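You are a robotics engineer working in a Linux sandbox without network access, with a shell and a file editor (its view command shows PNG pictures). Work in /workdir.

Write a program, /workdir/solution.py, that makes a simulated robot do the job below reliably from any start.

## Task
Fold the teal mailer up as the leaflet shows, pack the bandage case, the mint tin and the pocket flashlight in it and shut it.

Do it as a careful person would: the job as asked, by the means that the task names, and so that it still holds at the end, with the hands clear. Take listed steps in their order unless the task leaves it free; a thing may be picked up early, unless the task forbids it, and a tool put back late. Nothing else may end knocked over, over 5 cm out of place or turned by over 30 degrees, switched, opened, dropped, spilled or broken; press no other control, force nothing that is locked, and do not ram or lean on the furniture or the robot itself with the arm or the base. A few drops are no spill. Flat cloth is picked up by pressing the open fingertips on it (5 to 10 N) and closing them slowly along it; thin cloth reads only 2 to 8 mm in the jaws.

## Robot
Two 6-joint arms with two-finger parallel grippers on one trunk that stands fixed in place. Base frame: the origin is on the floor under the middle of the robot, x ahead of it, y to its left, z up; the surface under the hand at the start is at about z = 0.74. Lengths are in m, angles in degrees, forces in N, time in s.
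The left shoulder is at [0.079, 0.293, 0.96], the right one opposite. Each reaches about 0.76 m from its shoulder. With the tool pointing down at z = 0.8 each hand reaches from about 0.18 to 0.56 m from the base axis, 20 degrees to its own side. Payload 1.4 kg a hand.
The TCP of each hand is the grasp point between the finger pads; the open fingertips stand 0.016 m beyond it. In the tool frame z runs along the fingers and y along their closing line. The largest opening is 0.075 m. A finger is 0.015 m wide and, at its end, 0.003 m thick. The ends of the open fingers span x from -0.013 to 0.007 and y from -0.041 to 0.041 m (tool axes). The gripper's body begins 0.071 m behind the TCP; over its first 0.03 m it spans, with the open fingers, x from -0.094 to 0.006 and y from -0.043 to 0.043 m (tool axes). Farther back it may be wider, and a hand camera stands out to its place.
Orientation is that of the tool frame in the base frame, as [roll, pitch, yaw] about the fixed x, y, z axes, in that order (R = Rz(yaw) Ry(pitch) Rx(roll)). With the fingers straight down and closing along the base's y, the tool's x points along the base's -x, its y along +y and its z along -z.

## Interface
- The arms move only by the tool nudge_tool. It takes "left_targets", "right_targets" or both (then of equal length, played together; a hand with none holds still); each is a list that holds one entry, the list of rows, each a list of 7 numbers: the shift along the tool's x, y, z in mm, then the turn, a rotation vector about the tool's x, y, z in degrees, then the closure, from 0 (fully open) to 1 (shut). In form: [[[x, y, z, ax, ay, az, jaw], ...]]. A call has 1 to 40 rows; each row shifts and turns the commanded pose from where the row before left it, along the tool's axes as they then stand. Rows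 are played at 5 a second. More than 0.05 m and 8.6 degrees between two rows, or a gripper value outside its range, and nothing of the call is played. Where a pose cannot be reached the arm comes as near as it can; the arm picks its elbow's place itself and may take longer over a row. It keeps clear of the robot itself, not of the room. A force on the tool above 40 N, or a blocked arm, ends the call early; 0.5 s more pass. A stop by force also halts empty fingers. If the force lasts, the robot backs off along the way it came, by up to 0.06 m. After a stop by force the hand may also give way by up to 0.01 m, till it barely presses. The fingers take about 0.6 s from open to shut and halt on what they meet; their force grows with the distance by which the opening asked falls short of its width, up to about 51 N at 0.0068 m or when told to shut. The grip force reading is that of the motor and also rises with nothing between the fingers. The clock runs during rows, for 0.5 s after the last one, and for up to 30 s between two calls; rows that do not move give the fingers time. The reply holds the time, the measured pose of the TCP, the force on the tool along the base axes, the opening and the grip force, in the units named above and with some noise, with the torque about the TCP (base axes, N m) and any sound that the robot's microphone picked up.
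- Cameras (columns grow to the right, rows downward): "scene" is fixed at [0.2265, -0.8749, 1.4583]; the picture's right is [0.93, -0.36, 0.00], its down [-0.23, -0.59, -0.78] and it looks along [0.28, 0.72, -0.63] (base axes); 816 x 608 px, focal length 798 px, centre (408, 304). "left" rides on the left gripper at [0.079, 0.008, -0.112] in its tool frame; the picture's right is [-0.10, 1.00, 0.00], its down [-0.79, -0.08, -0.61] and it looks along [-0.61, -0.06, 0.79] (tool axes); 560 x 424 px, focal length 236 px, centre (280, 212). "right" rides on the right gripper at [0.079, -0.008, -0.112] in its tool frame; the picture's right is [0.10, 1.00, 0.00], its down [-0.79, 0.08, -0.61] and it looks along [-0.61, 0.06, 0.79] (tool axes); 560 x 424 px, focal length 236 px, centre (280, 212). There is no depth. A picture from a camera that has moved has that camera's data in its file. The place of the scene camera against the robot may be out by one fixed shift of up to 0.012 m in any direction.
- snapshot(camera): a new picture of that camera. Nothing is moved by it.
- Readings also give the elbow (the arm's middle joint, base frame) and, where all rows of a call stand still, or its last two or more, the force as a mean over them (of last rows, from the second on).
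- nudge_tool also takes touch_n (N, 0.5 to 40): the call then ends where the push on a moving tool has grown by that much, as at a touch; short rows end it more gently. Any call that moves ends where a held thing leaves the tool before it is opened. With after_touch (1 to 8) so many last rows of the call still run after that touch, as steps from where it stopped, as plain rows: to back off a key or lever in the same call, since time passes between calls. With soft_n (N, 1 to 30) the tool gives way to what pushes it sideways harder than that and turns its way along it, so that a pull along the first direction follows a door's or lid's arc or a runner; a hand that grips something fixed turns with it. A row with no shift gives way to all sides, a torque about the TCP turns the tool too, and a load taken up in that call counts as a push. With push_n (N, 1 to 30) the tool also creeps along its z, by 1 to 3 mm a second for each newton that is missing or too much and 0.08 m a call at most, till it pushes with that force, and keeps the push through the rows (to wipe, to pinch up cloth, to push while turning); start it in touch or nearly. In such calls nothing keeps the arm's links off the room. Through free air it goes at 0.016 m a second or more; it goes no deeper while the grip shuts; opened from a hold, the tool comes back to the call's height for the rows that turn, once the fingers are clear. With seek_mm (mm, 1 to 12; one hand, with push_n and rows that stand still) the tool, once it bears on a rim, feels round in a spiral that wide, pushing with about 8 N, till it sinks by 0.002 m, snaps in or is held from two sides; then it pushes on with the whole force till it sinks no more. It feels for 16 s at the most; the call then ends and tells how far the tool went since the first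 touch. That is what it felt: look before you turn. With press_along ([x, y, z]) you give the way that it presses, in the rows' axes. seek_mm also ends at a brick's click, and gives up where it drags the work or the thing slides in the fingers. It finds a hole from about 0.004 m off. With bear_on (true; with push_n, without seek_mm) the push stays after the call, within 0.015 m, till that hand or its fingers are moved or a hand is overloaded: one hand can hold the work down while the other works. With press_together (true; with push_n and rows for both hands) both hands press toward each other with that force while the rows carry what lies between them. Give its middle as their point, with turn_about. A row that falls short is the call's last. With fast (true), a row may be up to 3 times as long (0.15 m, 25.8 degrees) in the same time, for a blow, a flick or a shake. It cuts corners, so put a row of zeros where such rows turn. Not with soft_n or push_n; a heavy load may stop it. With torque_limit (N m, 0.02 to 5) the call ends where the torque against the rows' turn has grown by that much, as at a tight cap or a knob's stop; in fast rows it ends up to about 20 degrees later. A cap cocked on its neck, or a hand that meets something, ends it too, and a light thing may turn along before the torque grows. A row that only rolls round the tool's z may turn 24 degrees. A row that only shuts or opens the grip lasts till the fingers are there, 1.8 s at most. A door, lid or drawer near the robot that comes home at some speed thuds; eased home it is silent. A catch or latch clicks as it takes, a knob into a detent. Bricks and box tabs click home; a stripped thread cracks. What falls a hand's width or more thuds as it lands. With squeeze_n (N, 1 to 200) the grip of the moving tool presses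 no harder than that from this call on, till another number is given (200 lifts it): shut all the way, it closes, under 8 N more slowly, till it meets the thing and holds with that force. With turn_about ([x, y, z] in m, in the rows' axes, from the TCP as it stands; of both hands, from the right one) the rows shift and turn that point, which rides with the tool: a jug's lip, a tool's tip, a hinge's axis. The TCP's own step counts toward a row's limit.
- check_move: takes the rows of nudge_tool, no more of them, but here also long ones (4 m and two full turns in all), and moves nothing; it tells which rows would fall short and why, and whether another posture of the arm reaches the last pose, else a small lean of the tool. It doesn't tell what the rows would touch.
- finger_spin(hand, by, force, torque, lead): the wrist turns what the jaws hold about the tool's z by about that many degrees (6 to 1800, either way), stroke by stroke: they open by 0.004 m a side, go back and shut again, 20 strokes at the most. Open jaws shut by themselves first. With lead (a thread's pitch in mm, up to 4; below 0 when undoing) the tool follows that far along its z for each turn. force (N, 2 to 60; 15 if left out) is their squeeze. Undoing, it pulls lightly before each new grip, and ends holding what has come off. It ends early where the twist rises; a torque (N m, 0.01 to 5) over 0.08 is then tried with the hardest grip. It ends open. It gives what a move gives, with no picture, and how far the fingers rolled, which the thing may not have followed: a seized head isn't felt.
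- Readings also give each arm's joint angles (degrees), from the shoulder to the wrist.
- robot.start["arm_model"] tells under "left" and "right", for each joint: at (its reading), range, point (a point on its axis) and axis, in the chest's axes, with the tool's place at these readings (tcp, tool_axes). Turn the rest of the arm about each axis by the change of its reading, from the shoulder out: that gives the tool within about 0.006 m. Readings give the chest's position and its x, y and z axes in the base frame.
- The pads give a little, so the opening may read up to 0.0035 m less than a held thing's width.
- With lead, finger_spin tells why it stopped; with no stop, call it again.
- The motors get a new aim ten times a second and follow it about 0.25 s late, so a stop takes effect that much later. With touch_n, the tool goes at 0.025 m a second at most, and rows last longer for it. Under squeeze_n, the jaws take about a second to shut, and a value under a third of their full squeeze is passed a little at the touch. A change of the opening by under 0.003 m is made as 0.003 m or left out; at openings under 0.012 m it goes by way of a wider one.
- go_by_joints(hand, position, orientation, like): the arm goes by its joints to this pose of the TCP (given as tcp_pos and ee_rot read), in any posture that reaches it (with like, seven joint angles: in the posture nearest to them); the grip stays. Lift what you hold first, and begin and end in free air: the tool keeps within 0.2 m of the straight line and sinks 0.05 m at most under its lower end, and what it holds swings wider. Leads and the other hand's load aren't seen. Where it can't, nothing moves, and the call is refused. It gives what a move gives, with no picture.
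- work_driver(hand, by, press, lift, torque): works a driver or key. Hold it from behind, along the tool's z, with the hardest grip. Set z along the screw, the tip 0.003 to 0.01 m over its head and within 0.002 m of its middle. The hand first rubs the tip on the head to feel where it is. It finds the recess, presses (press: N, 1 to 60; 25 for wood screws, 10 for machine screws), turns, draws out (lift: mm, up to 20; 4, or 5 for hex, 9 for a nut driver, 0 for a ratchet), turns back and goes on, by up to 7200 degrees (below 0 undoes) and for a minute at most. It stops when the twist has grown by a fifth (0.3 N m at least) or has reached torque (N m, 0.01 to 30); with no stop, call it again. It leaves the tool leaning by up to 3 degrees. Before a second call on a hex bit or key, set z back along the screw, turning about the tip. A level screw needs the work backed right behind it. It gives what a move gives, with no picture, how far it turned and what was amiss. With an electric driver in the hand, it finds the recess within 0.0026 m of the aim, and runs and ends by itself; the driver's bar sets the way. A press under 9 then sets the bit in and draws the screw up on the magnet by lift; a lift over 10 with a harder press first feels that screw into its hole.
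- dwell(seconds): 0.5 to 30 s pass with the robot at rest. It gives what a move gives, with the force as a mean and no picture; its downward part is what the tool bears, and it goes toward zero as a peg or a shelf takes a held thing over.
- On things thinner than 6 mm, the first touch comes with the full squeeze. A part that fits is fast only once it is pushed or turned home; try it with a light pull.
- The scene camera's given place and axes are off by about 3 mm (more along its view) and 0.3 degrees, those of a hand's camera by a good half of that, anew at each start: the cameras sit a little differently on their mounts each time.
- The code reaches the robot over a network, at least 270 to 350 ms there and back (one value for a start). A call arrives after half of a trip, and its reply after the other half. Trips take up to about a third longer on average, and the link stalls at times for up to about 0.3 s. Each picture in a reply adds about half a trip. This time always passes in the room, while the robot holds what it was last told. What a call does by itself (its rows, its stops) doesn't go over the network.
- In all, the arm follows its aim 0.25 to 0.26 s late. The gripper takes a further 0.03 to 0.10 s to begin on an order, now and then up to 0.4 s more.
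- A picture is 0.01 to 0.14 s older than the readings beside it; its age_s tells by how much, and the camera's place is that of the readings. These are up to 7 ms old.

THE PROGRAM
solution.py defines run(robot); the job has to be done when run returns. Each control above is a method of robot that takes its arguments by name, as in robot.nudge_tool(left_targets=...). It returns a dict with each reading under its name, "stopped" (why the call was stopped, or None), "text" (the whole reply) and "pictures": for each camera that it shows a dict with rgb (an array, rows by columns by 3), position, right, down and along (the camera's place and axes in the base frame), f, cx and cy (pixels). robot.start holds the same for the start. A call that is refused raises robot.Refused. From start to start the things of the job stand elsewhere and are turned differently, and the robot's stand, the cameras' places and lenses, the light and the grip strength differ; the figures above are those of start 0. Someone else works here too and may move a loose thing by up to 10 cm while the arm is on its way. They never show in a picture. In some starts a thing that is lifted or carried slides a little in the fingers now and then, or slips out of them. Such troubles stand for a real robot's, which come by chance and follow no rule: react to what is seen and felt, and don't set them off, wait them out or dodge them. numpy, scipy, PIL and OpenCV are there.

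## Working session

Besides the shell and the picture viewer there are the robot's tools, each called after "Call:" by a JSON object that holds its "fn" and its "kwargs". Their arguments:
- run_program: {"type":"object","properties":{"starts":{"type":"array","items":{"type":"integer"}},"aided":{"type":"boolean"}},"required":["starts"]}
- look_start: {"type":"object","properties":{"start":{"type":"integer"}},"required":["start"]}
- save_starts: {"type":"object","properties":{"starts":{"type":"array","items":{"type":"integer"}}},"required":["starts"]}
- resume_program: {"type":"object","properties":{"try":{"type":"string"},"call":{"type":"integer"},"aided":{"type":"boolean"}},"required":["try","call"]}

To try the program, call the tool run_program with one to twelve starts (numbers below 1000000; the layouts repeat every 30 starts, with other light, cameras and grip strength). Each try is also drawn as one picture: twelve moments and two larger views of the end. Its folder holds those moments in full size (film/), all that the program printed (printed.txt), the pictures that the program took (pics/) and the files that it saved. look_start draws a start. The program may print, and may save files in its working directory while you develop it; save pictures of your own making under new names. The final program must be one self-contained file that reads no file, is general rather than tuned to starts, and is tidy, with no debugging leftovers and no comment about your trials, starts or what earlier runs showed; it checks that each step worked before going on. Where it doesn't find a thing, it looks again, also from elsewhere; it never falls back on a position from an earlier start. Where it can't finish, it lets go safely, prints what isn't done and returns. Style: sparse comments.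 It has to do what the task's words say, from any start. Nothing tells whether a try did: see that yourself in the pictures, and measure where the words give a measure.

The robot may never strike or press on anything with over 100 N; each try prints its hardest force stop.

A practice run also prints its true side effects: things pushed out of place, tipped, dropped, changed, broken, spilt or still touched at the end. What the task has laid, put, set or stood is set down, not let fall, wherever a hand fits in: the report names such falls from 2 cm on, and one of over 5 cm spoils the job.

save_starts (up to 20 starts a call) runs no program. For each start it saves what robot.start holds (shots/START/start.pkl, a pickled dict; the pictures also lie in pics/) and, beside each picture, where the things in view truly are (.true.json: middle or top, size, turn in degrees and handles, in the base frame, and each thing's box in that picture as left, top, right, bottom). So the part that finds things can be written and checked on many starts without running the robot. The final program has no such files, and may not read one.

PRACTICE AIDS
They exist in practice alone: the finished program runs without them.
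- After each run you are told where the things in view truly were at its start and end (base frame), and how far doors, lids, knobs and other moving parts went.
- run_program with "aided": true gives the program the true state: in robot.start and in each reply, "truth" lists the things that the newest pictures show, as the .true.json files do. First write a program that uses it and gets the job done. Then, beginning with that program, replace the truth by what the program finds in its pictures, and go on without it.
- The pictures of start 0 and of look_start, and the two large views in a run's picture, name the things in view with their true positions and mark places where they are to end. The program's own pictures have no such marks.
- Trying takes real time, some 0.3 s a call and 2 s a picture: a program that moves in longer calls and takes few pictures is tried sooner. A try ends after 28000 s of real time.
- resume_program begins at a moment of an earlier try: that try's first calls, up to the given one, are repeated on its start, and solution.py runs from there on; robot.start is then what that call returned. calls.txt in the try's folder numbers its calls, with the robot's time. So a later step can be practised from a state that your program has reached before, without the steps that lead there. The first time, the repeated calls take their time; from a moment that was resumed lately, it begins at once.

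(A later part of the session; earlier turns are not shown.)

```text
truly, parts that move: teal mailer tuck flap turns from 90 (shut) to 0 (open) degrees: -0 at the start, -0.3 to 132.2 on the way, 88.5 at the end; teal mailer lid turns from 90 (shut) to 0 (open) degrees: -0 at the start, -2.7 to 91.2 on the way, 91.2 at the end; teal mailer left back ear turns from 90 (shut) to 0 (open) degrees: 0 at the start, 0 to 172 on the way, 89.5 at the end; teal mailer left inner wall turns from 90 (shut) to 0 (open) degrees: 0 at the start, 0 to 139 on the way, 91.2 at the end; teal mailer left wall top turns from 90 (shut) to 0 (open) degrees: 0 at the start, -0.8 to 90 on the way, 88.2 at the end; teal mailer left lid wing turns from 90 (shut) to 0 (open) degrees: 0 at the start, -4.5 to 172 on the way, 90.2 at the end; teal mailer right lid wing turns from 90 (shut) to 0 (open) degrees: 0 at the start, 0 to 172 on the way, 89.2 at the end; teal mailer left outer wall turns from 90 (shut) to 0 (open) degrees: 0 at the start, 0 to 90.5 on the way, 89.6 at the end
The mailer is folded, packed and shut.

start 153: the program ran to its end; ended at 985 s after 484 calls; force stops 0; side effects: none; picture: runs/139_start153/film.png
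truly, at the start (base frame, m): teal mailer middle [0.431, -0.043, 0.741], turned -103.0 degrees; bandage case middle [0.736, 0.201, 0.748], turned 137.0 degrees; teal mailer inside top [0.435, -0.043, 0.743], turned -103.0 degrees; mint tin middle [0.416, 0.267, 0.748], turned 153.0 degrees; pocket flashlight middle [0.615, -0.283, 0.748], turned -153.0 degrees; teal mailer right front ear middle [0.309, -0.145, 0.741], turned to -0.0 degrees (shut 90.0, open 0.0); teal mailer front wall middle [0.337, -0.02, 0.741], turned to 0.0 degrees (shut 90.0, open 0.0); teal mailer right outer wall middle [0.4, -0.178, 0.741], turned to 0.0 degrees (shut 90.0, open 0.0); teal mailer right wall top middle [0.391, -0.216, 0.741], turned to 0.0 degrees (shut 90.0, open 0.0); teal mailer right inner wall middle [0.382, -0.253, 0.741], turned to 0.0 degrees (shut 90.0, open 0.0); teal mailer right back ear middle [0.495, -0.189, 0.741], turned to 0.0 degrees (shut 90.0, open 0.0); teal mailer back wall middle [0.526, -0.065, 0.741], turned to -0.0 degrees (shut 90.0, open 0.0); teal mailer left front ear middle [0.367, 0.104, 0.741], turned to -0.0 degrees (shut 90.0, open 0.0); teal mailer left outer wall middle [0.463, 0.093, 0.741], turned to 0.0 degrees (shut 90.0, open 0.0); teal mailer left wall top middle [0.472, 0.131, 0.741], turned to 0.0 degrees (shut 90.0, open 0.0); teal mailer left back ear middle [0.554, 0.06, 0.741], turned to 0.0 degrees (shut 90.0, open 0.0)
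truly, at the end (base frame, m): teal mailer left wall top middle [0.396, 0.086, 0.813], turned to 87.5 degrees (shut 90.0, open 0.0); teal mailer right wall top middle [0.432, -0.111, 0.813], turned to 88.3 degrees (shut 90.0, open 0.0); teal mailer left outer wall middle [0.396, 0.09, 0.777], turned to 89.6 degrees (shut 90.0, open 0.0); teal mailer left lid wing middle [0.399, 0.078, 0.784], turned to 90.8 degrees (shut 90.0, open 0.0); teal mailer left inner wall middle [0.397, 0.083, 0.778], turned to 91.9 degrees (shut 90.0, open 0.0); teal mailer right outer wall middle [0.433, -0.114, 0.777], turned to 89.6 degrees (shut 90.0, open 0.0); teal mailer right lid wing middle [0.431, -0.102, 0.784], turned to 91.0 degrees (shut 90.0, open 0.0); teal mailer right inner wall middle [0.431, -0.107, 0.778], turned to 91.1 degrees (shut 90.0, open 0.0); teal mailer front wall middle [0.353, -0.023, 0.777], turned to 89.3 degrees (shut 90.0, open 0.0); teal mailer tuck flap middle [0.356, -0.023, 0.776], turned to 88.5 degrees (shut 90.0, open 0.0); teal mailer lid middle [0.414, -0.012, 0.81], turned to 91.2 degrees (shut 90.0, open 0.0); teal mailer back wall middle [0.474, -0.001, 0.777], turned to 91.0 degrees (shut 90.0, open 0.0)
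truly, parts that move: teal mailer right front ear turns from 90 (shut) to 0 (open) degrees: -0 at the start, -78.9 to 166.7 on the way, 89.6 at the end; teal mailer front wall turns from 90 (shut) to 0 (open) degrees: 0 at the start, 0 to 161.6 on the way, 89.3 at the end; teal mailer right outer wall turns from 90 (shut) to 0 (open) degrees: 0 at the start, 0 to 90.5 on the way, 89.6 at the end; teal mailer right wall top turns from 90 (shut) to 0 (open) degrees: 0 at the start, -0.7 to 90.5 on the way, 88.3 at the end; teal mailer right inner wall turns from 90 (shut) to 0 (open) degrees: 0 at the start, 0 to 139.3 on the way, 91.1 at the end; teal mailer right back ear turns from 90 (shut) to 0 (open) degrees: 0 at the start, 0 to 172 on the way, 89.5 at the end; teal mailer back wall turns from 90 (shut) to 0 (open) degrees: -0 at the start, -0 to 91.5 on the way, 91 at the end; teal mailer left front ear turns from 90 (shut) to 0 (open) degrees: -0 at the start, -78.9 to 166.9 on the way, 89.6 at the end
The mailer is folded, packed and shut.

start 154: the program ran to its end; ended at 1195 s after 615 calls; force stops 0; side effects: none; picture: runs/139_start154/film.png
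truly, at the start (base frame, m): teal mailer middle [0.481, 0.141, 0.741], turned -36.0 degrees; bandage case middle [0.294, 0.435, 0.748], turned 87.0 degrees; teal mailer inside top [0.484, 0.145, 0.743], turned -36.0 degrees; mint tin middle [0.379, 0.452, 0.748], turned 98.0 degrees; pocket flashlight middle [0.297, -0.439, 0.748], turned 20.0 degrees; teal mailer front wall middle [0.425, 0.063, 0.741], turned to 0.0 degrees (shut 90.0, open 0.0); teal mailer left front ear middle [0.322, 0.139, 0.741], turned to -0.0 degrees (shut 90.0, open 0.0); teal mailer right front ear middle [0.528, -0.011, 0.741], turned to -0.0 degrees (shut 90.0, open 0.0); mail time stamp middle [0.35, 0.94, 0.83], turned 180.0 degrees; teal mailer left outer wall middle [0.369, 0.223, 0.741], turned to 0.0 degrees (shut 90.0, open 0.0); teal mailer left wall top middle [0.338, 0.246, 0.741], turned to 0.0 degrees (shut 90.0, open 0.0); teal mailer left inner wall middle [0.307, 0.268, 0.741], turned to 0.0 degrees (shut 90.0, open 0.0); teal mailer right outer wall middle [0.594, 0.06, 0.741], turned to 0.0 degrees (shut 90.0, open 0.0); teal mailer left lid wing middle [0.499, 0.367, 0.741], turned to 0.0 degrees (shut 90.0, open 0.0); teal mailer left back ear middle [0.434, 0.294, 0.741], turned to 0.0 degrees (shut 90.0, open 0.0); teal mailer right wall top middle [0.625, 0.037, 0.741], turned to 0.0 degrees (shut 90.0, open 0.0)
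truly, at the end (base frame, m): teal mailer left wall top middle [0.379, 0.1, 0.813], turned to 87.8 degrees (shut 90.0, open 0.0); teal mailer right wall top middle [0.432, -0.094, 0.813], turned to 86.8 degrees (shut 90.0, open 0.0); teal mailer left outer wall middle [0.378, 0.103, 0.777], turned to 89.6 degrees (shut 90.0, open 0.0); teal mailer left lid wing middle [0.382, 0.092, 0.784], turned to 89.2 degrees (shut 90.0, open 0.0); teal mailer left inner wall middle [0.38, 0.096, 0.778], turned to 91.6 degrees (shut 90.0, open 0.0); teal mailer right outer wall middle [0.433, -0.097, 0.777], turned to 89.6 degrees (shut 90.0, open 0.0); teal mailer right lid wing middle [0.431, -0.086, 0.784], turned to 89.2 degrees (shut 90.0, open 0.0); teal mailer right inner wall middle [0.431, -0.09, 0.778], turned to 92.6 degrees (shut 90.0, open 0.0); teal mailer front wall middle [0.346, -0.013, 0.777], turned to 89.3 degrees (shut 90.0, open 0.0); teal mailer tuck flap middle [0.349, -0.012, 0.776], turned to 88.5 degrees (shut 90.0, open 0.0); teal mailer lid middle [0.406, 0.003, 0.81], turned to 91.1 degrees (shut 90.0, open 0.0); teal mailer back wall middle [0.464, 0.019, 0.777], turned to 91.1 degrees (shut 90.0, open 0.0); leaflet middle [0.748, -0.291, 0.873], turned -67.0 degrees
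truly, parts that move: teal mailer front wall turns from 90 (shut) to 0 (open) degrees: 0 at the start, 0 to 161.8 on the way, 89.3 at the end; teal mailer left front ear turns from 90 (shut) to 0 (open) degrees: -0 at the start, -78.9 to 166.2 on the way, 89.6 at the end; teal mailer right front ear turns from 90 (shut) to 0 (open) degrees: -0 at the start, -78.9 to 166.5 on the way, 90 at the end; teal mailer left outer wall turns from 90 (shut) to 0 (open) degrees: 0 at the start, -0.1 to 90.5 on the way, 89.6 at the end; teal mailer left wall top turns from 90 (shut) to 0 (open) degrees: 0 at the start, -0.6 to 90.5 on the way, 87.8 at the end; teal mailer left inner wall turns from 90 (shut) to 0 (open) degrees: 0 at the start, 0 to 138.7 on the way, 91.6 at the end; teal mailer right outer wall turns from 90 (shut) to 0 (open) degrees: 0 at the start, 0 to 90.4 on the way, 89.6 at the end; teal mailer left lid wing turns from 90 (shut) to 0 (open) degrees: 0 at the start, -4.5 to 172 on the way, 89.2 at the end
The mailer is folded, packed and shut.

start 155: the program ran to its end; ended at 999 s after 499 calls; force stops 0; side effects: none; picture: runs/139_start155/film.png
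truly, at the start (base frame, m): teal mailer middle [0.352, 0.007, 0.741], turned -99.0 degrees; bandage case middle [0.259, 0.272, 0.748], turned 116.0 degrees; teal mailer inside top [0.356, 0.006, 0.743], turned -99.0 degrees; mint tin middle [0.608, 0.246, 0.748], turned -155.0 degrees; pocket flashlight middle [0.355, -0.313, 0.748], turned 157.0 degrees; teal mailer right outer wall middle [0.33, -0.13, 0.741], turned to 0.0 degrees (shut 90.0, open 0.0); teal mailer left inner wall middle [0.387, 0.22, 0.741], turned to 0.0 degrees (shut 90.0, open 0.0); teal mailer right wall top middle [0.324, -0.169, 0.741], turned to 0.0 degrees (shut 90.0, open 0.0); teal mailer left wall top middle [0.381, 0.182, 0.741], turned to 0.0 degrees (shut 90.0, open 0.0); teal mailer right front ear middle [0.237, -0.104, 0.741], turned to -0.0 degrees (shut 90.0, open 0.0); teal mailer right inner wall middle [0.317, -0.206, 0.741], turned to 0.0 degrees (shut 90.0, open 0.0); teal mailer left outer wall middle [0.374, 0.144, 0.741], turned to 0.0 degrees (shut 90.0, open 0.0); teal mailer right back ear middle [0.426, -0.134, 0.741], turned to 0.0 degrees (shut 90.0, open 0.0); teal mailer left front ear middle [0.278, 0.148, 0.741], turned to -0.0 degrees (shut 90.0, open 0.0); teal mailer front wall middle [0.257, 0.022, 0.741], turned to 0.0 degrees (shut 90.0, open 0.0); teal mailer left back ear middle [0.467, 0.117, 0.741], turned to 0.0 degrees (shut 90.0, open 0.0)
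truly, at the end (base frame, m): teal mailer left wall top middle [0.363, 0.091, 0.813], turned to 88.1 degrees (shut 90.0, open 0.0); teal mailer right wall top middle [0.415, -0.102, 0.813], turned to 89.4 degrees (shut 90.0, open 0.0); teal mailer left outer wall middle [0.362, 0.094, 0.777], turned to 89.6 degrees (shut 90.0, open 0.0); teal mailer left lid wing middle [0.366, 0.084, 0.784], turned to 89.9 degrees (shut 90.0, open 0.0); teal mailer left inner wall middle [0.364, 0.088, 0.778], turned to 91.3 degrees (shut 90.0, open 0.0); teal mailer right outer wall middle [0.416, -0.105, 0.777], turned to 89.6 degrees (shut 90.0, open 0.0); teal mailer right lid wing middle [0.414, -0.094, 0.784], turned to 89.2 degrees (shut 90.0, open 0.0); teal mailer right inner wall middle [0.414, -0.098, 0.778], turned to 90.0 degrees (shut 90.0, open 0.0); teal mailer front wall middle [0.329, -0.022, 0.777], turned to 89.3 degrees (shut 90.0, open 0.0); teal mailer tuck flap middle [0.332, -0.021, 0.776], turned to 88.5 degrees (shut 90.0, open 0.0); teal mailer lid middle [0.389, -0.005, 0.81], turned to 91.2 degrees (shut 90.0, open 0.0); teal mailer back wall middle [0.448, 0.011, 0.777], turned to 91.0 degrees (shut 90.0, open 0.0); leaflet middle [0.637, -0.388, 0.873], turned -82.0 degrees
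truly, parts that move: teal mailer right outer wall turns from 90 (shut) to 0 (open) degrees: 0 at the start, 0 to 90.4 on the way, 89.6 at the end; teal mailer left inner wall turns from 90 (shut) to 0 (open) degrees: 0 at the start, 0 to 139.6 on the way, 91.3 at the end; teal mailer right wall top turns from 90 (shut) to 0 (open) degrees: 0 at the start, -0.6 to 91.5 on the way, 89.4 at the end; teal mailer left wall top turns from 90 (shut) to 0 (open) degrees: 0 at the start, -0.6 to 90.6 on the way, 88.1 at the end; teal mailer right front ear turns from 90 (shut) to 0 (open) degrees: -0 at the start, -78.9 to 167 on the way, 89.6 at the end; teal mailer right inner wall turns from 90 (shut) to 0 (open) degrees: 0 at the start, 0 to 139 on the way, 90 at the end; teal mailer left outer wall turns from 90 (shut) to 0 (open) degrees: 0 at the start, -0.1 to 90.6 on the way, 89.6 at the end; teal mailer right back ear turns from 90 (shut) to 0 (open) degrees: 0 at the start, 0 to 172 on the way, 89.5 at the end
The mailer is folded, packed and shut.

start 156: the program ran to its end; ended at 415 s after 189 calls; force stops 0; side effects: none; picture: runs/139_start156/film.png
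truly, at the start (base frame, m): teal mailer middle [0.418, -0.1, 0.741], turned -102.0 degrees; bandage case middle [0.536, 0.272, 0.748], turned 95.0 degrees; teal mailer inside top [0.422, -0.101, 0.743], turned -102.0 degrees; mint tin middle [0.644, 0.124, 0.748], turned 175.0 degrees; pocket flashlight middle [0.492, -0.415, 0.748], turned 37.0 degrees; teal mailer left front ear middle [0.351, 0.045, 0.741], turned to -0.0 degrees (shut 90.0, open 0.0); teal mailer right outer wall middle [0.388, -0.236, 0.741], turned to 0.0 degrees (shut 90.0, open 0.0); teal mailer right wall top middle [0.38, -0.274, 0.741], turned to 0.0 degrees (shut 90.0, open 0.0); teal mailer right front ear middle [0.297, -0.205, 0.741], turned to -0.0 degrees (shut 90.0, open 0.0); teal mailer right inner wall middle [0.372, -0.312, 0.741], turned to 0.0 degrees (shut 90.0, open 0.0); teal mailer left outer wall middle [0.447, 0.035, 0.741], turned to 0.0 degrees (shut 90.0, open 0.0); teal mailer left wall top middle [0.456, 0.073, 0.741], turned to 0.0 degrees (shut 90.0, open 0.0); teal mailer right back ear middle [0.484, -0.246, 0.741], turned to 0.0 degrees (shut 90.0, open 0.0); teal mailer left inner wall middle [0.464, 0.111, 0.741], turned to 0.0 degrees (shut 90.0, open 0.0); teal mailer front wall middle [0.323, -0.08, 0.741], turned to 0.0 degrees (shut 90.0, open 0.0); teal mailer back wall middle [0.513, -0.121, 0.741], turned to -0.0 degrees (shut 90.0, open 0.0)
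truly, at the end (base frame, m): teal mailer middle [0.429, 0.003, 0.742], turned -91.0 degrees; bandage case middle [0.536, 0.272, 0.748], turned 95.0 degrees; teal mailer inside top [0.433, 0.003, 0.743], turned -91.0 degrees; mint tin middle [0.505, 0.375, 0.748], turned -168.0 degrees; pocket flashlight middle [0.492, -0.415, 0.748], turned 37.0 degrees; teal mailer right inner wall middle [0.423, -0.213, 0.742], turned to -0.0 degrees (shut 90.0, open 0.0); teal mailer left front ear middle [0.337, 0.133, 0.744], turned to 0.0 degrees (shut 90.0, open 0.0); teal mailer right front ear middle [0.33, -0.122, 0.744], turned to 0.0 degrees (shut 90.0, open 0.0); teal mailer right wall top middle [0.424, -0.175, 0.742], turned to 0.1 degrees (shut 90.0, open 0.0); teal mailer left inner wall middle [0.434, 0.219, 0.742], turned to -0.0 degrees (shut 90.0, open 0.0); teal mailer left wall top middle [0.433, 0.181, 0.742], turned to 0.1 degrees (shut 90.0, open 0.0); teal mailer right outer wall middle [0.425, -0.136, 0.742], turned to 0.0 degrees (shut 90.0, open 0.0); teal mailer left outer wall middle [0.432, 0.142, 0.742], turned to 0.0 degrees (shut 90.0, open 0.0); teal mailer right back ear middle [0.521, -0.127, 0.742], turned to 0.0 degrees (shut 90.0, open 0.0); teal mailer front wall middle [0.332, 0.006, 0.744], turned to 4.8 degrees (shut 90.0, open 0.0); teal mailer left back ear middle [0.528, 0.128, 0.742], turned to 0.1 degrees (shut 90.0, open 0.0)
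truly, parts that move: teal mailer left front ear turns from 90 (shut) to 0 (open) degrees: -0 at the start, -0 to -0 on the way, 0 at the end; teal mailer right outer wall turns from 90 (shut) to 0 (open) degrees: 0 at the start, 0 to 0.6 on the way, 0 at the end; teal mailer right wall top turns from 90 (shut) to 0 (open) degrees: 0 at the start, 0 to 0.2 on the way, 0.1 at the end; teal mailer right front ear turns from 90 (shut) to 0 (open) degrees: -0 at the start, -0 to -0 on the way, 0 at the end; teal mailer right inner wall turns from 90 (shut) to 0 (open) degrees: 0 at the start, 0 to 0 on the way, -0 at the end; teal mailer left outer wall turns from 90 (shut) to 0 (open) degrees: 0 at the start, 0 to 0.2 on the way, 0 at the end; teal mailer left wall top turns from 90 (shut) to 0 (open) degrees: 0 at the start, 0 to 0.1 on the way, 0.1 at the end; teal mailer right back ear turns from 90 (shut) to 0 (open) degrees: 0 at the start, 0 to 0 on the way, 0 at the end
Stopped: could not fold the front. Not done: fold the front wall, shift the blank, fold the left front ear, fold the right front ear, fold the left back ear, fold the right back ear, curl the left side, curl the right side, close the sides, pack the bandage case, pack the mint tin, pack the pocket flashlight, fold the right wing, fold the left wing, fold the tuck, shut the lid

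start 157: the program ran to its end; ended at 1002 s after 518 calls; force stops 0; side effects: none; picture: runs/139_start157/film.png
truly, at the start (base frame, m): teal mailer middle [0.424, -0.033, 0.741], turned -69.0 degrees; bandage case middle [0.312, 0.435, 0.748], turned 86.0 degrees; teal mailer inside top [0.428, -0.032, 0.743], turned -69.0 degrees; mint tin middle [0.419, 0.291, 0.748], turned 43.0 degrees; pocket flashlight middle [0.359, -0.303, 0.748], turned 53.0 degrees; teal mailer left inner wall middle [0.345, 0.168, 0.741], turned to 0.0 degrees (shut 90.0, open 0.0); teal mailer left wall top middle [0.359, 0.132, 0.741], turned to 0.0 degrees (shut 90.0, open 0.0); teal mailer front wall middle [0.334, -0.069, 0.741], turned to 0.0 degrees (shut 90.0, open 0.0); teal mailer left outer wall middle [0.373, 0.096, 0.741], turned to 0.0 degrees (shut 90.0, open 0.0); teal mailer left front ear middle [0.288, 0.051, 0.741], turned to -0.0 degrees (shut 90.0, open 0.0); teal mailer left back ear middle [0.466, 0.12, 0.741], turned to 0.0 degrees (shut 90.0, open 0.0); teal mailer right front ear middle [0.381, -0.187, 0.741], turned to -0.0 degrees (shut 90.0, open 0.0); teal mailer left lid wing middle [0.56, 0.147, 0.741], turned to 0.0 degrees (shut 90.0, open 0.0); teal mailer right outer wall middle [0.475, -0.163, 0.741], turned to 0.0 degrees (shut 90.0, open 0.0); teal mailer back wall middle [0.514, 0.002, 0.741], turned to -0.0 degrees (shut 90.0, open 0.0); teal mailer right wall top middle [0.489, -0.199, 0.741], turned to 0.0 degrees (shut 90.0, open 0.0)
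truly, at the end (base frame, m): teal mailer left wall top middle [0.388, 0.088, 0.813], turned to 87.0 degrees (shut 90.0, open 0.0); teal mailer right wall top middle [0.432, -0.108, 0.813], turned to 88.9 degrees (shut 90.0, open 0.0); teal mailer left outer wall middle [0.387, 0.091, 0.777], turned to 89.6 degrees (shut 90.0, open 0.0); teal mailer left lid wing middle [0.39, 0.08, 0.784], turned to 89.7 degrees (shut 90.0, open 0.0); teal mailer left inner wall middle [0.389, 0.084, 0.778], turned to 92.5 degrees (shut 90.0, open 0.0); teal mailer right outer wall middle [0.432, -0.111, 0.777], turned to 89.6 degrees (shut 90.0, open 0.0); teal mailer right lid wing middle [0.431, -0.1, 0.784], turned to 89.2 degrees (shut 90.0, open 0.0); teal mailer right inner wall middle [0.431, -0.104, 0.778], turned to 90.6 degrees (shut 90.0, open 0.0); teal mailer front wall middle [0.349, -0.023, 0.777], turned to 89.3 degrees (shut 90.0, open 0.0); teal mailer tuck flap middle [0.352, -0.023, 0.776], turned to 88.5 degrees (shut 90.0, open 0.0); teal mailer lid middle [0.41, -0.01, 0.81], turned to 91.1 degrees (shut 90.0, open 0.0); teal mailer back wall middle [0.469, 0.003, 0.777], turned to 91.1 degrees (shut 90.0, open 0.0)
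truly, parts that move: teal mailer left inner wall turns from 90 (shut) to 0 (open) degrees: 0 at the start, 0 to 138.8 on the way, 92.5 at the end; teal mailer left wall top turns from 90 (shut) to 0 (open) degrees: 0 at the start, -0.6 to 89.8 on the way, 87 at the end; teal mailer front wall turns from 90 (shut) to 0 (open) degrees: 0 at the start, 0 to 161.7 on the way, 89.3 at the end; teal mailer left outer wall turns from 90 (shut) to 0 (open) degrees: 0 at the start, 0 to 90.5 on the way, 89.6 at the end; teal mailer left front ear turns from 90 (shut) to 0 (open) degrees: -0 at the start, -78.9 to 166.4 on the way, 89.6 at the end; teal mailer left back ear turns from 90 (shut) to 0 (open) degrees: 0 at the start, 0 to 172 on the way, 89.8 at the end; teal mailer right front ear turns from 90 (shut) to 0 (open) degrees: -0 at the start, -78.9 to 166.4 on the way, 89.6 at the end; teal mailer left lid wing turns from 90 (shut) to 0 (open) degrees: 0 at the start, -4.2 to 172 on the way, 89.7 at the end
The mailer is folded, packed and shut.

start 158: the program ran to its end; ended at 968 s after 514 calls; force stops 0; side effects: none; picture: runs/139_start158/film.png
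truly, at the start (base frame, m): teal mailer middle [0.32, 0.07, 0.741], turned -96.0 degrees; bandage case middle [0.322, 0.436, 0.748], turned 51.0 degrees; teal mailer inside top [0.324, 0.07, 0.743], turned -96.0 degrees; mint tin middle [0.483, 0.277, 0.748], turned 130.0 degrees; pocket flashlight middle [0.311, -0.382, 0.748], turned 20.0 degrees; teal mailer left inner wall middle [0.343, 0.285, 0.741], turned to 0.0 degrees (shut 90.0, open 0.0); teal mailer left wall top middle [0.339, 0.247, 0.741], turned to 0.0 degrees (shut 90.0, open 0.0); teal mailer right outer wall middle [0.305, -0.068, 0.741], turned to 0.0 degrees (shut 90.0, open 0.0); teal mailer left outer wall middle [0.335, 0.209, 0.741], turned to 0.0 degrees (shut 90.0, open 0.0); teal mailer right front ear middle [0.212, -0.046, 0.741], turned to -0.0 degrees (shut 90.0, open 0.0); teal mailer right wall top middle [0.301, -0.106, 0.741], turned to 0.0 degrees (shut 90.0, open 0.0); teal mailer right inner wall middle [0.297, -0.145, 0.741], turned to 0.0 degrees (shut 90.0, open 0.0); teal mailer left front ear middle [0.239, 0.207, 0.741], turned to -0.0 degrees (shut 90.0, open 0.0); teal mailer right back ear middle [0.402, -0.067, 0.741], turned to 0.0 degrees (shut 90.0, open 0.0); teal mailer left back ear middle [0.429, 0.187, 0.741], turned to 0.0 degrees (shut 90.0, open 0.0); teal mailer front wall middle [0.224, 0.081, 0.741], turned to 0.0 degrees (shut 90.0, open 0.0)
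truly, at the end (base frame, m): teal mailer left wall top middle [0.375, 0.1, 0.813], turned to 90.1 degrees (shut 90.0, open 0.0); teal mailer right wall top middle [0.418, -0.096, 0.813], turned to 88.3 degrees (shut 90.0, open 0.0); teal mailer left outer wall middle [0.374, 0.103, 0.777], turned to 89.6 degrees (shut 90.0, open 0.0); teal mailer left lid wing middle [0.377, 0.092, 0.784], turned to 89.5 degrees (shut 90.0, open 0.0); teal mailer left inner wall middle [0.375, 0.096, 0.778], turned to 89.3 degrees (shut 90.0, open 0.0); teal mailer right outer wall middle [0.419, -0.099, 0.777], turned to 89.6 degrees (shut 90.0, open 0.0); teal mailer right lid wing middle [0.418, -0.088, 0.784], turned to 89.2 degrees (shut 90.0, open 0.0); teal mailer right inner wall middle [0.418, -0.092, 0.778], turned to 91.1 degrees (shut 90.0, open 0.0); teal mailer front wall middle [0.336, -0.011, 0.777], turned to 89.3 degrees (shut 90.0, open 0.0); teal mailer tuck flap middle [0.339, -0.011, 0.776], turned to 88.5 degrees (shut 90.0, open 0.0); teal mailer lid middle [0.397, 0.002, 0.81], turned to 91.2 degrees (shut 90.0, open 0.0); teal mailer back wall middle [0.456, 0.015, 0.777], turned to 91.1 degrees (shut 90.0, open 0.0); leaflet middle [0.715, -0.306, 0.873], turned -99.0 degrees
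truly, parts that move: teal mailer left inner wall turns from 90 (shut) to 0 (open) degrees: 0 at the start, 0 to 139.3 on the way, 89.3 at the end; teal mailer left wall top turns from 90 (shut) to 0 (open) degrees: 0 at the start, -0.4 to 92.1 on the way, 90.1 at the end; teal mailer right outer wall turns from 90 (shut) to 0 (open) degrees: 0 at the start, 0 to 90.6 on the way, 89.6 at the end; teal mailer left outer wall turns from 90 (shut) to 0 (open) degrees: 0 at the start, -0.1 to 90.5 on the way, 89.6 at the end; teal mailer right front ear turns from 90 (shut) to 0 (open) degrees: -0 at the start, -78.9 to 166.5 on the way, 89.6 at the end; teal mailer right wall top turns from 90 (shut) to 0 (open) degrees: 0 at the start, 0 to 90.3 on the way, 88.3 at the end; teal mailer right inner wall turns from 90 (shut) to 0 (open) degrees: 0 at the start, 0 to 138 on the way, 91.1 at the end; teal mailer left front ear turns from 90 (shut) to 0 (open) degrees: -0 at the start, -78.9 to 163.3 on the way, 89.9 at the end
The mailer is folded, packed and shut.

start 159: the program ran to its end; ended at 1006 s after 511 calls; force stops 0; side effects: none; picture: runs/139_start159/film.png
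truly, at the start (base frame, m): teal mailer middle [0.353, 0.018, 0.741], turned -116.0 degrees; bandage case middle [0.576, 0.198, 0.748], turned -120.0 degrees; teal mailer inside top [0.357, 0.017, 0.743], turned -116.0 degrees; mint tin middle [0.409, 0.326, 0.748], turned -120.0 degrees; pocket flashlight middle [0.458, -0.388, 0.748], turned 163.0 degrees; teal mailer right outer wall middle [0.292, -0.106, 0.741], turned to 0.0 degrees (shut 90.0, open 0.0); teal mailer right wall top middle [0.275, -0.141, 0.741], turned to 0.0 degrees (shut 90.0, open 0.0); teal mailer right back ear middle [0.383, -0.138, 0.741], turned to 0.0 degrees (shut 90.0, open 0.0); teal mailer right inner wall middle [0.258, -0.176, 0.741], turned to 0.0 degrees (shut 90.0, open 0.0); teal mailer right front ear middle [0.211, -0.054, 0.741], turned to -0.0 degrees (shut 90.0, open 0.0); teal mailer back wall middle [0.44, -0.025, 0.741], turned to -0.0 degrees (shut 90.0, open 0.0); teal mailer right lid wing middle [0.474, -0.173, 0.741], turned to 0.0 degrees (shut 90.0, open 0.0); mail time stamp middle [0.4, 0.84, 0.83], turned 180.0 degrees; teal mailer front wall middle [0.266, 0.061, 0.741], turned to 0.0 degrees (shut 90.0, open 0.0); teal mailer lid middle [0.526, -0.067, 0.741], turned to -0.0 degrees (shut 90.0, open 0.0); teal mailer left back ear middle [0.495, 0.091, 0.741], turned to 0.0 degrees (shut 90.0, open 0.0)
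truly, at the end (base frame, m): teal mailer left wall top middle [0.383, 0.088, 0.813], turned to 88.3 degrees (shut 90.0, open 0.0); teal mailer right wall top middle [0.417, -0.11, 0.813], turned to 88.8 degrees (shut 90.0, open 0.0); teal mailer left outer wall middle [0.382, 0.091, 0.777], turned to 89.6 degrees (shut 90.0, open 0.0); teal mailer left lid wing middle [0.385, 0.079, 0.784], turned to 91.1 degrees (shut 90.0, open 0.0); teal mailer left inner wall middle [0.384, 0.084, 0.778], turned to 91.2 degrees (shut 90.0, open 0.0); teal mailer right outer wall middle [0.418, -0.113, 0.777], turned to 89.6 degrees (shut 90.0, open 0.0); teal mailer right lid wing middle [0.417, -0.101, 0.784], turned to 90.4 degrees (shut 90.0, open 0.0); teal mailer right inner wall middle [0.417, -0.106, 0.778], turned to 90.7 degrees (shut 90.0, open 0.0); teal mailer lid middle [0.4, -0.011, 0.81], turned to 91.1 degrees (shut 90.0, open 0.0); teal mailer front wall middle [0.339, -0.022, 0.777], turned to 89.3 degrees (shut 90.0, open 0.0); teal mailer tuck flap middle [0.342, -0.021, 0.776], turned to 88.5 degrees (shut 90.0, open 0.0); teal mailer back wall middle [0.46, -0.001, 0.777], turned to 91.1 degrees (shut 90.0, open 0.0)
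truly, parts that move: teal mailer right outer wall turns from 90 (shut) to 0 (open) degrees: 0 at the start, 0 to 90.4 on the way, 89.6 at the end; teal mailer right wall top turns from 90 (shut) to 0 (open) degrees: 0 at the start, -0.6 to 91 on the way, 88.8 at the end; teal mailer right back ear turns from 90 (shut) to 0 (open) degrees: 0 at the start, 0 to 172 on the way, 89.5 at the end; teal mailer right inner wall turns from 90 (shut) to 0 (open) degrees: 0 at the start, 0 to 138.2 on the way, 90.7 at the end; teal mailer right front ear turns from 90 (shut) to 0 (open) degrees: -0 at the start, -78.9 to 163.1 on the way, 89.6 at the end; teal mailer back wall turns from 90 (shut) to 0 (open) degrees: -0 at the start, -0.1 to 92.2 on the way, 91.1 at the end; teal mailer right lid wing turns from 90 (shut) to 0 (open) degrees: 0 at the start, 0 to 172 on the way, 90.4 at the end; teal mailer front wall turns from 90 (shut) to 0 (open) degrees: 0 at the start, 0 to 161.7 on the way, 89.3 at the end
The mailer is folded, packed and shut.

start 160: the program ran to its end; ended at 948 s after 494 calls; force stops 0; side effects: none; picture: runs/139_start160/film.png
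truly, at the start (base frame, m): teal mailer middle [0.427, 0.116, 0.741], turned -111.0 degrees; bandage case middle [0.37, 0.473, 0.748], turned -119.0 degrees; teal mailer inside top [0.431, 0.115, 0.743], turned -111.0 degrees; mint tin middle [0.718, 0.216, 0.748], turned 22.0 degrees; pocket flashlight middle [0.33, -0.221, 0.748], turned -108.0 degrees; teal mailer right front ear middle [0.292, 0.031, 0.741], turned to -0.0 degrees (shut 90.0, open 0.0); teal mailer left front ear middle [0.384, 0.27, 0.741], turned to -0.0 degrees (shut 90.0, open 0.0); teal mailer right wall top middle [0.363, -0.05, 0.741], turned to 0.0 degrees (shut 90.0, open 0.0); teal mailer right inner wall middle [0.35, -0.085, 0.741], turned to 0.0 degrees (shut 90.0, open 0.0); teal mailer right outer wall middle [0.377, -0.013, 0.741], turned to 0.0 degrees (shut 90.0, open 0.0); teal mailer left outer wall middle [0.477, 0.246, 0.741], turned to 0.0 degrees (shut 90.0, open 0.0); teal mailer front wall middle [0.337, 0.151, 0.741], turned to 0.0 degrees (shut 90.0, open 0.0); teal mailer left wall top middle [0.491, 0.282, 0.741], turned to 0.0 degrees (shut 90.0, open 0.0); teal mailer left inner wall middle [0.505, 0.318, 0.741], turned to 0.0 degrees (shut 90.0, open 0.0); teal mailer right back ear middle [0.471, -0.037, 0.741], turned to 0.0 degrees (shut 90.0, open 0.0); teal mailer left back ear middle [0.562, 0.201, 0.741], turned to 0.0 degrees (shut 90.0, open 0.0)
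truly, at the end (base frame, m): teal mailer left wall top middle [0.371, 0.094, 0.813], turned to 88.2 degrees (shut 90.0, open 0.0); teal mailer right wall top middle [0.415, -0.102, 0.813], turned to 88.1 degrees (shut 90.0, open 0.0); teal mailer left outer wall middle [0.37, 0.097, 0.777], turned to 89.6 degrees (shut 90.0, open 0.0); teal mailer left lid wing middle [0.373, 0.086, 0.784], turned to 89.2 degrees (shut 90.0, open 0.0); teal mailer left inner wall middle [0.372, 0.09, 0.778], turned to 91.2 degrees (shut 90.0, open 0.0); teal mailer right outer wall middle [0.416, -0.105, 0.777], turned to 89.6 degrees (shut 90.0, open 0.0); teal mailer right lid wing middle [0.414, -0.094, 0.784], turned to 89.5 degrees (shut 90.0, open 0.0); teal mailer right inner wall middle [0.414, -0.098, 0.778], turned to 91.4 degrees (shut 90.0, open 0.0); teal mailer front wall middle [0.333, -0.018, 0.777], turned to 89.3 degrees (shut 90.0, open 0.0); teal mailer tuck flap middle [0.335, -0.017, 0.776], turned to 88.5 degrees (shut 90.0, open 0.0); teal mailer lid middle [0.393, -0.004, 0.81], turned to 91.2 degrees (shut 90.0, open 0.0); teal mailer back wall middle [0.452, 0.01, 0.777], turned to 91.0 degrees (shut 90.0, open 0.0); leaflet middle [0.746, -0.266, 0.873], turned -108.0 degrees
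truly, parts that move: teal mailer right front ear turns from 90 (shut) to 0 (open) degrees: -0 at the start, -78.9 to 163.3 on the way, 89.6 at the end; teal mailer left front ear turns from 90 (shut) to 0 (open) degrees: -0 at the start, -78.9 to 167.1 on the way, 89.6 at the end; teal mailer right wall top turns from 90 (shut) to 0 (open) degrees: 0 at the start, -0.5 to 90.4 on the way, 88.1 at the end; teal mailer right inner wall turns from 90 (shut) to 0 (open) degrees: 0 at the start, 0 to 138 on the way, 91.4 at the end; teal mailer right outer wall turns from 90 (shut) to 0 (open) degrees: 0 at the start, 0 to 90.4 on the way, 89.6 at the end; teal mailer left outer wall turns from 90 (shut) to 0 (open) degrees: 0 at the start, 0 to 90.5 on the way, 89.6 at the end; teal mailer front wall turns from 90 (shut) to 0 (open) degrees: 0 at the start, 0 to 161.6 on the way, 89.3 at the end; teal mailer left wall top turns from 90 (shut) to 0 (open) degrees: 0 at the start, 0 to 90.1 on the way, 88.2 at the end
The mailer is folded, packed and shut.

start 161: the program ran to its end; ended at 947 s after 481 calls; force stops 0; side effects: none; picture: runs/139_start161/film.png
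truly, at the start (base frame, m): teal mailer middle [0.38, -0.153, 0.741], turned -81.0 degrees; bandage case middle [0.432, 0.12, 0.748], turned 114.0 degrees; teal mailer inside top [0.384, -0.153, 0.743], turned -81.0 degrees; mint tin middle [0.314, 0.229, 0.748], turned -112.0 degrees; pocket flashlight middle [0.44, -0.47, 0.748], turned 130.0 degrees; teal mailer left inner wall middle [0.347, 0.06, 0.741], turned to 0.0 degrees (shut 90.0, open 0.0); teal mailer right outer wall middle [0.402, -0.29, 0.741], turned to 0.0 degrees (shut 90.0, open 0.0); teal mailer left wall top middle [0.353, 0.023, 0.741], turned to 0.0 degrees (shut 90.0, open 0.0); teal mailer right front ear middle [0.306, -0.294, 0.741], turned to -0.0 degrees (shut 90.0, open 0.0); teal mailer front wall middle [0.285, -0.168, 0.741], turned to 0.0 degrees (shut 90.0, open 0.0); teal mailer left front ear middle [0.266, -0.042, 0.741], turned to -0.0 degrees (shut 90.0, open 0.0); teal mailer left outer wall middle [0.359, -0.016, 0.741], turned to 0.0 degrees (shut 90.0, open 0.0); teal mailer right wall top middle [0.408, -0.329, 0.741], turned to 0.0 degrees (shut 90.0, open 0.0); teal mailer right back ear middle [0.495, -0.264, 0.741], turned to 0.0 degrees (shut 90.0, open 0.0); teal mailer back wall middle [0.476, -0.138, 0.741], turned to -0.0 degrees (shut 90.0, open 0.0); teal mailer right inner wall middle [0.414, -0.367, 0.741], turned to 0.0 degrees (shut 90.0, open 0.0)
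truly, at the end (base frame, m): teal mailer left wall top middle [0.394, 0.083, 0.813], turned to 88.0 degrees (shut 90.0, open 0.0); teal mailer right wall top middle [0.432, -0.114, 0.813], turned to 88.6 degrees (shut 90.0, open 0.0); teal mailer left outer wall middle [0.393, 0.086, 0.777], turned to 89.6 degrees (shut 90.0, open 0.0); teal mailer right outer wall middle [0.432, -0.117, 0.777], turned to 89.6 degrees (shut 90.0, open 0.0); teal mailer left lid wing middle [0.396, 0.075, 0.784], turned to 90.2 degrees (shut 90.0, open 0.0); teal mailer left inner wall middle [0.394, 0.079, 0.778], turned to 91.4 degrees (shut 90.0, open 0.0); teal mailer right lid wing middle [0.431, -0.105, 0.784], turned to 90.3 degrees (shut 90.0, open 0.0); teal mailer right inner wall middle [0.431, -0.11, 0.778], turned to 90.9 degrees (shut 90.0, open 0.0); teal mailer front wall middle [0.352, -0.027, 0.777], turned to 89.3 degrees (shut 90.0, open 0.0); teal mailer tuck flap middle [0.355, -0.026, 0.776], turned to 88.4 degrees (shut 90.0, open 0.0); teal mailer lid middle [0.413, -0.015, 0.81], turned to 91.2 degrees (shut 90.0, open 0.0); teal mailer back wall middle [0.473, -0.004, 0.777], turned to 91.0 degrees (shut 90.0, open 0.0); leaflet middle [0.662, -0.503, 0.873], turned -84.0 degrees
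truly, parts that move: teal mailer left inner wall turns from 90 (shut) to 0 (open) degrees: 0 at the start, 0 to 139.9 on the way, 91.4 at the end; teal mailer right outer wall turns from 90 (shut) to 0 (open) degrees: 0 at the start, 0 to 90.4 on the way, 89.6 at the end; teal mailer left wall top turns from 90 (shut) to 0 (open) degrees: 0 at the start, 0 to 90.1 on the way, 88 at the end; teal mailer right front ear turns from 90 (shut) to 0 (open) degrees: -0 at the start, -78.9 to 163 on the way, 89.6 at the end; teal mailer front wall turns from 90 (shut) to 0 (open) degrees: 0 at the start, 0 to 161.6 on the way, 89.3 at the end; teal mailer left front ear turns from 90 (shut) to 0 (open) degrees: -0 at the start, -78.9 to 166.8 on the way, 89.6 at the end; teal mailer left outer wall turns from 90 (shut) to 0 (open) degrees: 0 at the start, -0.3 to 90.5 on the way, 89.6 at the end; teal mailer right wall top turns from 90 (shut) to 0 (open) degrees: 0 at the start, -0.8 to 91 on the way, 88.6 at the end
The mailer is folded, packed and shut.
```

```bash
cd /workdir; cmp solution.py tmp/final_139.py && echo same; awk '{print $1,$2,$4}' runs/139_start156/calls.txt | sed -n '60,189p' | awk '{printf "%s:%s:%s ",$1,$2,substr($3,1,4)} END{print ""}'; ls runs/139_start156/film | head -20; ls runs/139_start156/pics | wc -l
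```

```text
same
60:98.4:nudg 61:111.2:dwel 62:114.7:nudg 63:118.7:nudg 64:124.8:nudg 65:125.2:snap 66:125.7:snap 67:126.2:snap 68:130.0:nudg 69:130.3:snap 70:130.8:snap 71:132.2:nudg 72:133.3:nudg 73:134.3:nudg 74:136.3:nudg 75:140.0:nudg 76:143.8:nudg 77:147.7:nudg 78:151.5:nudg 79:155.4:nudg 80:158.9:nudg 81:162.5:nudg 82:168.0:nudg 83:168.3:snap 84:168.8:snap 85:169.3:snap 86:173.1:nudg 87:173.5:snap 88:174.0:snap 89:175.3:nudg 90:176.4:nudg 91:177.4:nudg 92:178.5:nudg 93:180.6:nudg 94:184.2:nudg 95:188.6:nudg 96:193.0:nudg 97:197.4:nudg 98:201.2:nudg 99:204.7:nudg 100:208.3:nudg 101:213.8:nudg 102:214.3:snap 103:214.8:snap 104:215.2:snap 105:219.1:nudg 106:219.4:snap 107:219.9:snap 108:221.2:nudg 109:222.2:nudg 110:223.3:nudg 111:224.4:nudg 112:226.4:nudg 113:230.6:nudg 114:234.5:nudg 115:238.8:nudg 116:242.7:nudg 117:247.0:nudg 118:250.5:nudg 119:254.2:nudg 120:260.0:nudg 121:260.4:snap 122:260.8:snap 123:261.4:snap 124:265.2:nudg 125:265.5:snap 126:266.1:snap 127:267.4:nudg 128:268.4:nudg 129:269.5:nudg 130:270.5:nudg 131:272.5:nudg 132:276.7:nudg 133:281.0:nudg 134:284.9:nudg 135:288.7:nudg 136:293.1:nudg 137:296.3:nudg 138:299.9:nudg 139:305.4:nudg 140:305.7:snap 141:306.2:snap 142:306.8:snap 143:309.2:nudg 144:309.5:snap 145:310.0:snap 146:312.9:nudg 147:314.8:nudg 148:317.0:nudg 149:317.4:snap 150:317.9:snap 151:318.3:snap 152:320.8:nudg 153:324.0:nudg 154:324.4:snap 155:324.9:snap 156:326.2:nudg 157:328.2:nudg 158:332.6:nudg 159:336.4:nudg 160:340.8:nudg 161:344.7:nudg 162:348.6:nudg 163:352.1:nudg 164:355.8:nudg 165:361.6:nudg 166:362.0:snap 167:362.5:snap 168:362.9:snap 169:366.8:nudg 170:367.2:snap 171:367.7:snap 172:369.1:nudg 173:370.1:nudg 174:371.1:nudg 175:372.2:nudg 176:374.3:nudg 177:378.4:nudg 178:382.3:nudg 179:386.2:nudg 180:390.1:nudg 181:393.9:nudg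 182:397.4:nudg 183:401.1:nudg 184:406.4:nudg 185:406.7:snap 186:407.2:snap 187:407.7:snap 188:411.7:nudg 189:415.0:nudg 
00_0s.png
01_16s.png
02_51s.png
03_73s.png
04_98s.png
05_130s.png
06_173s.png
07_214s.png
08_260s.png
09_296s.png
10_367s.png
11_415s.png
130
```

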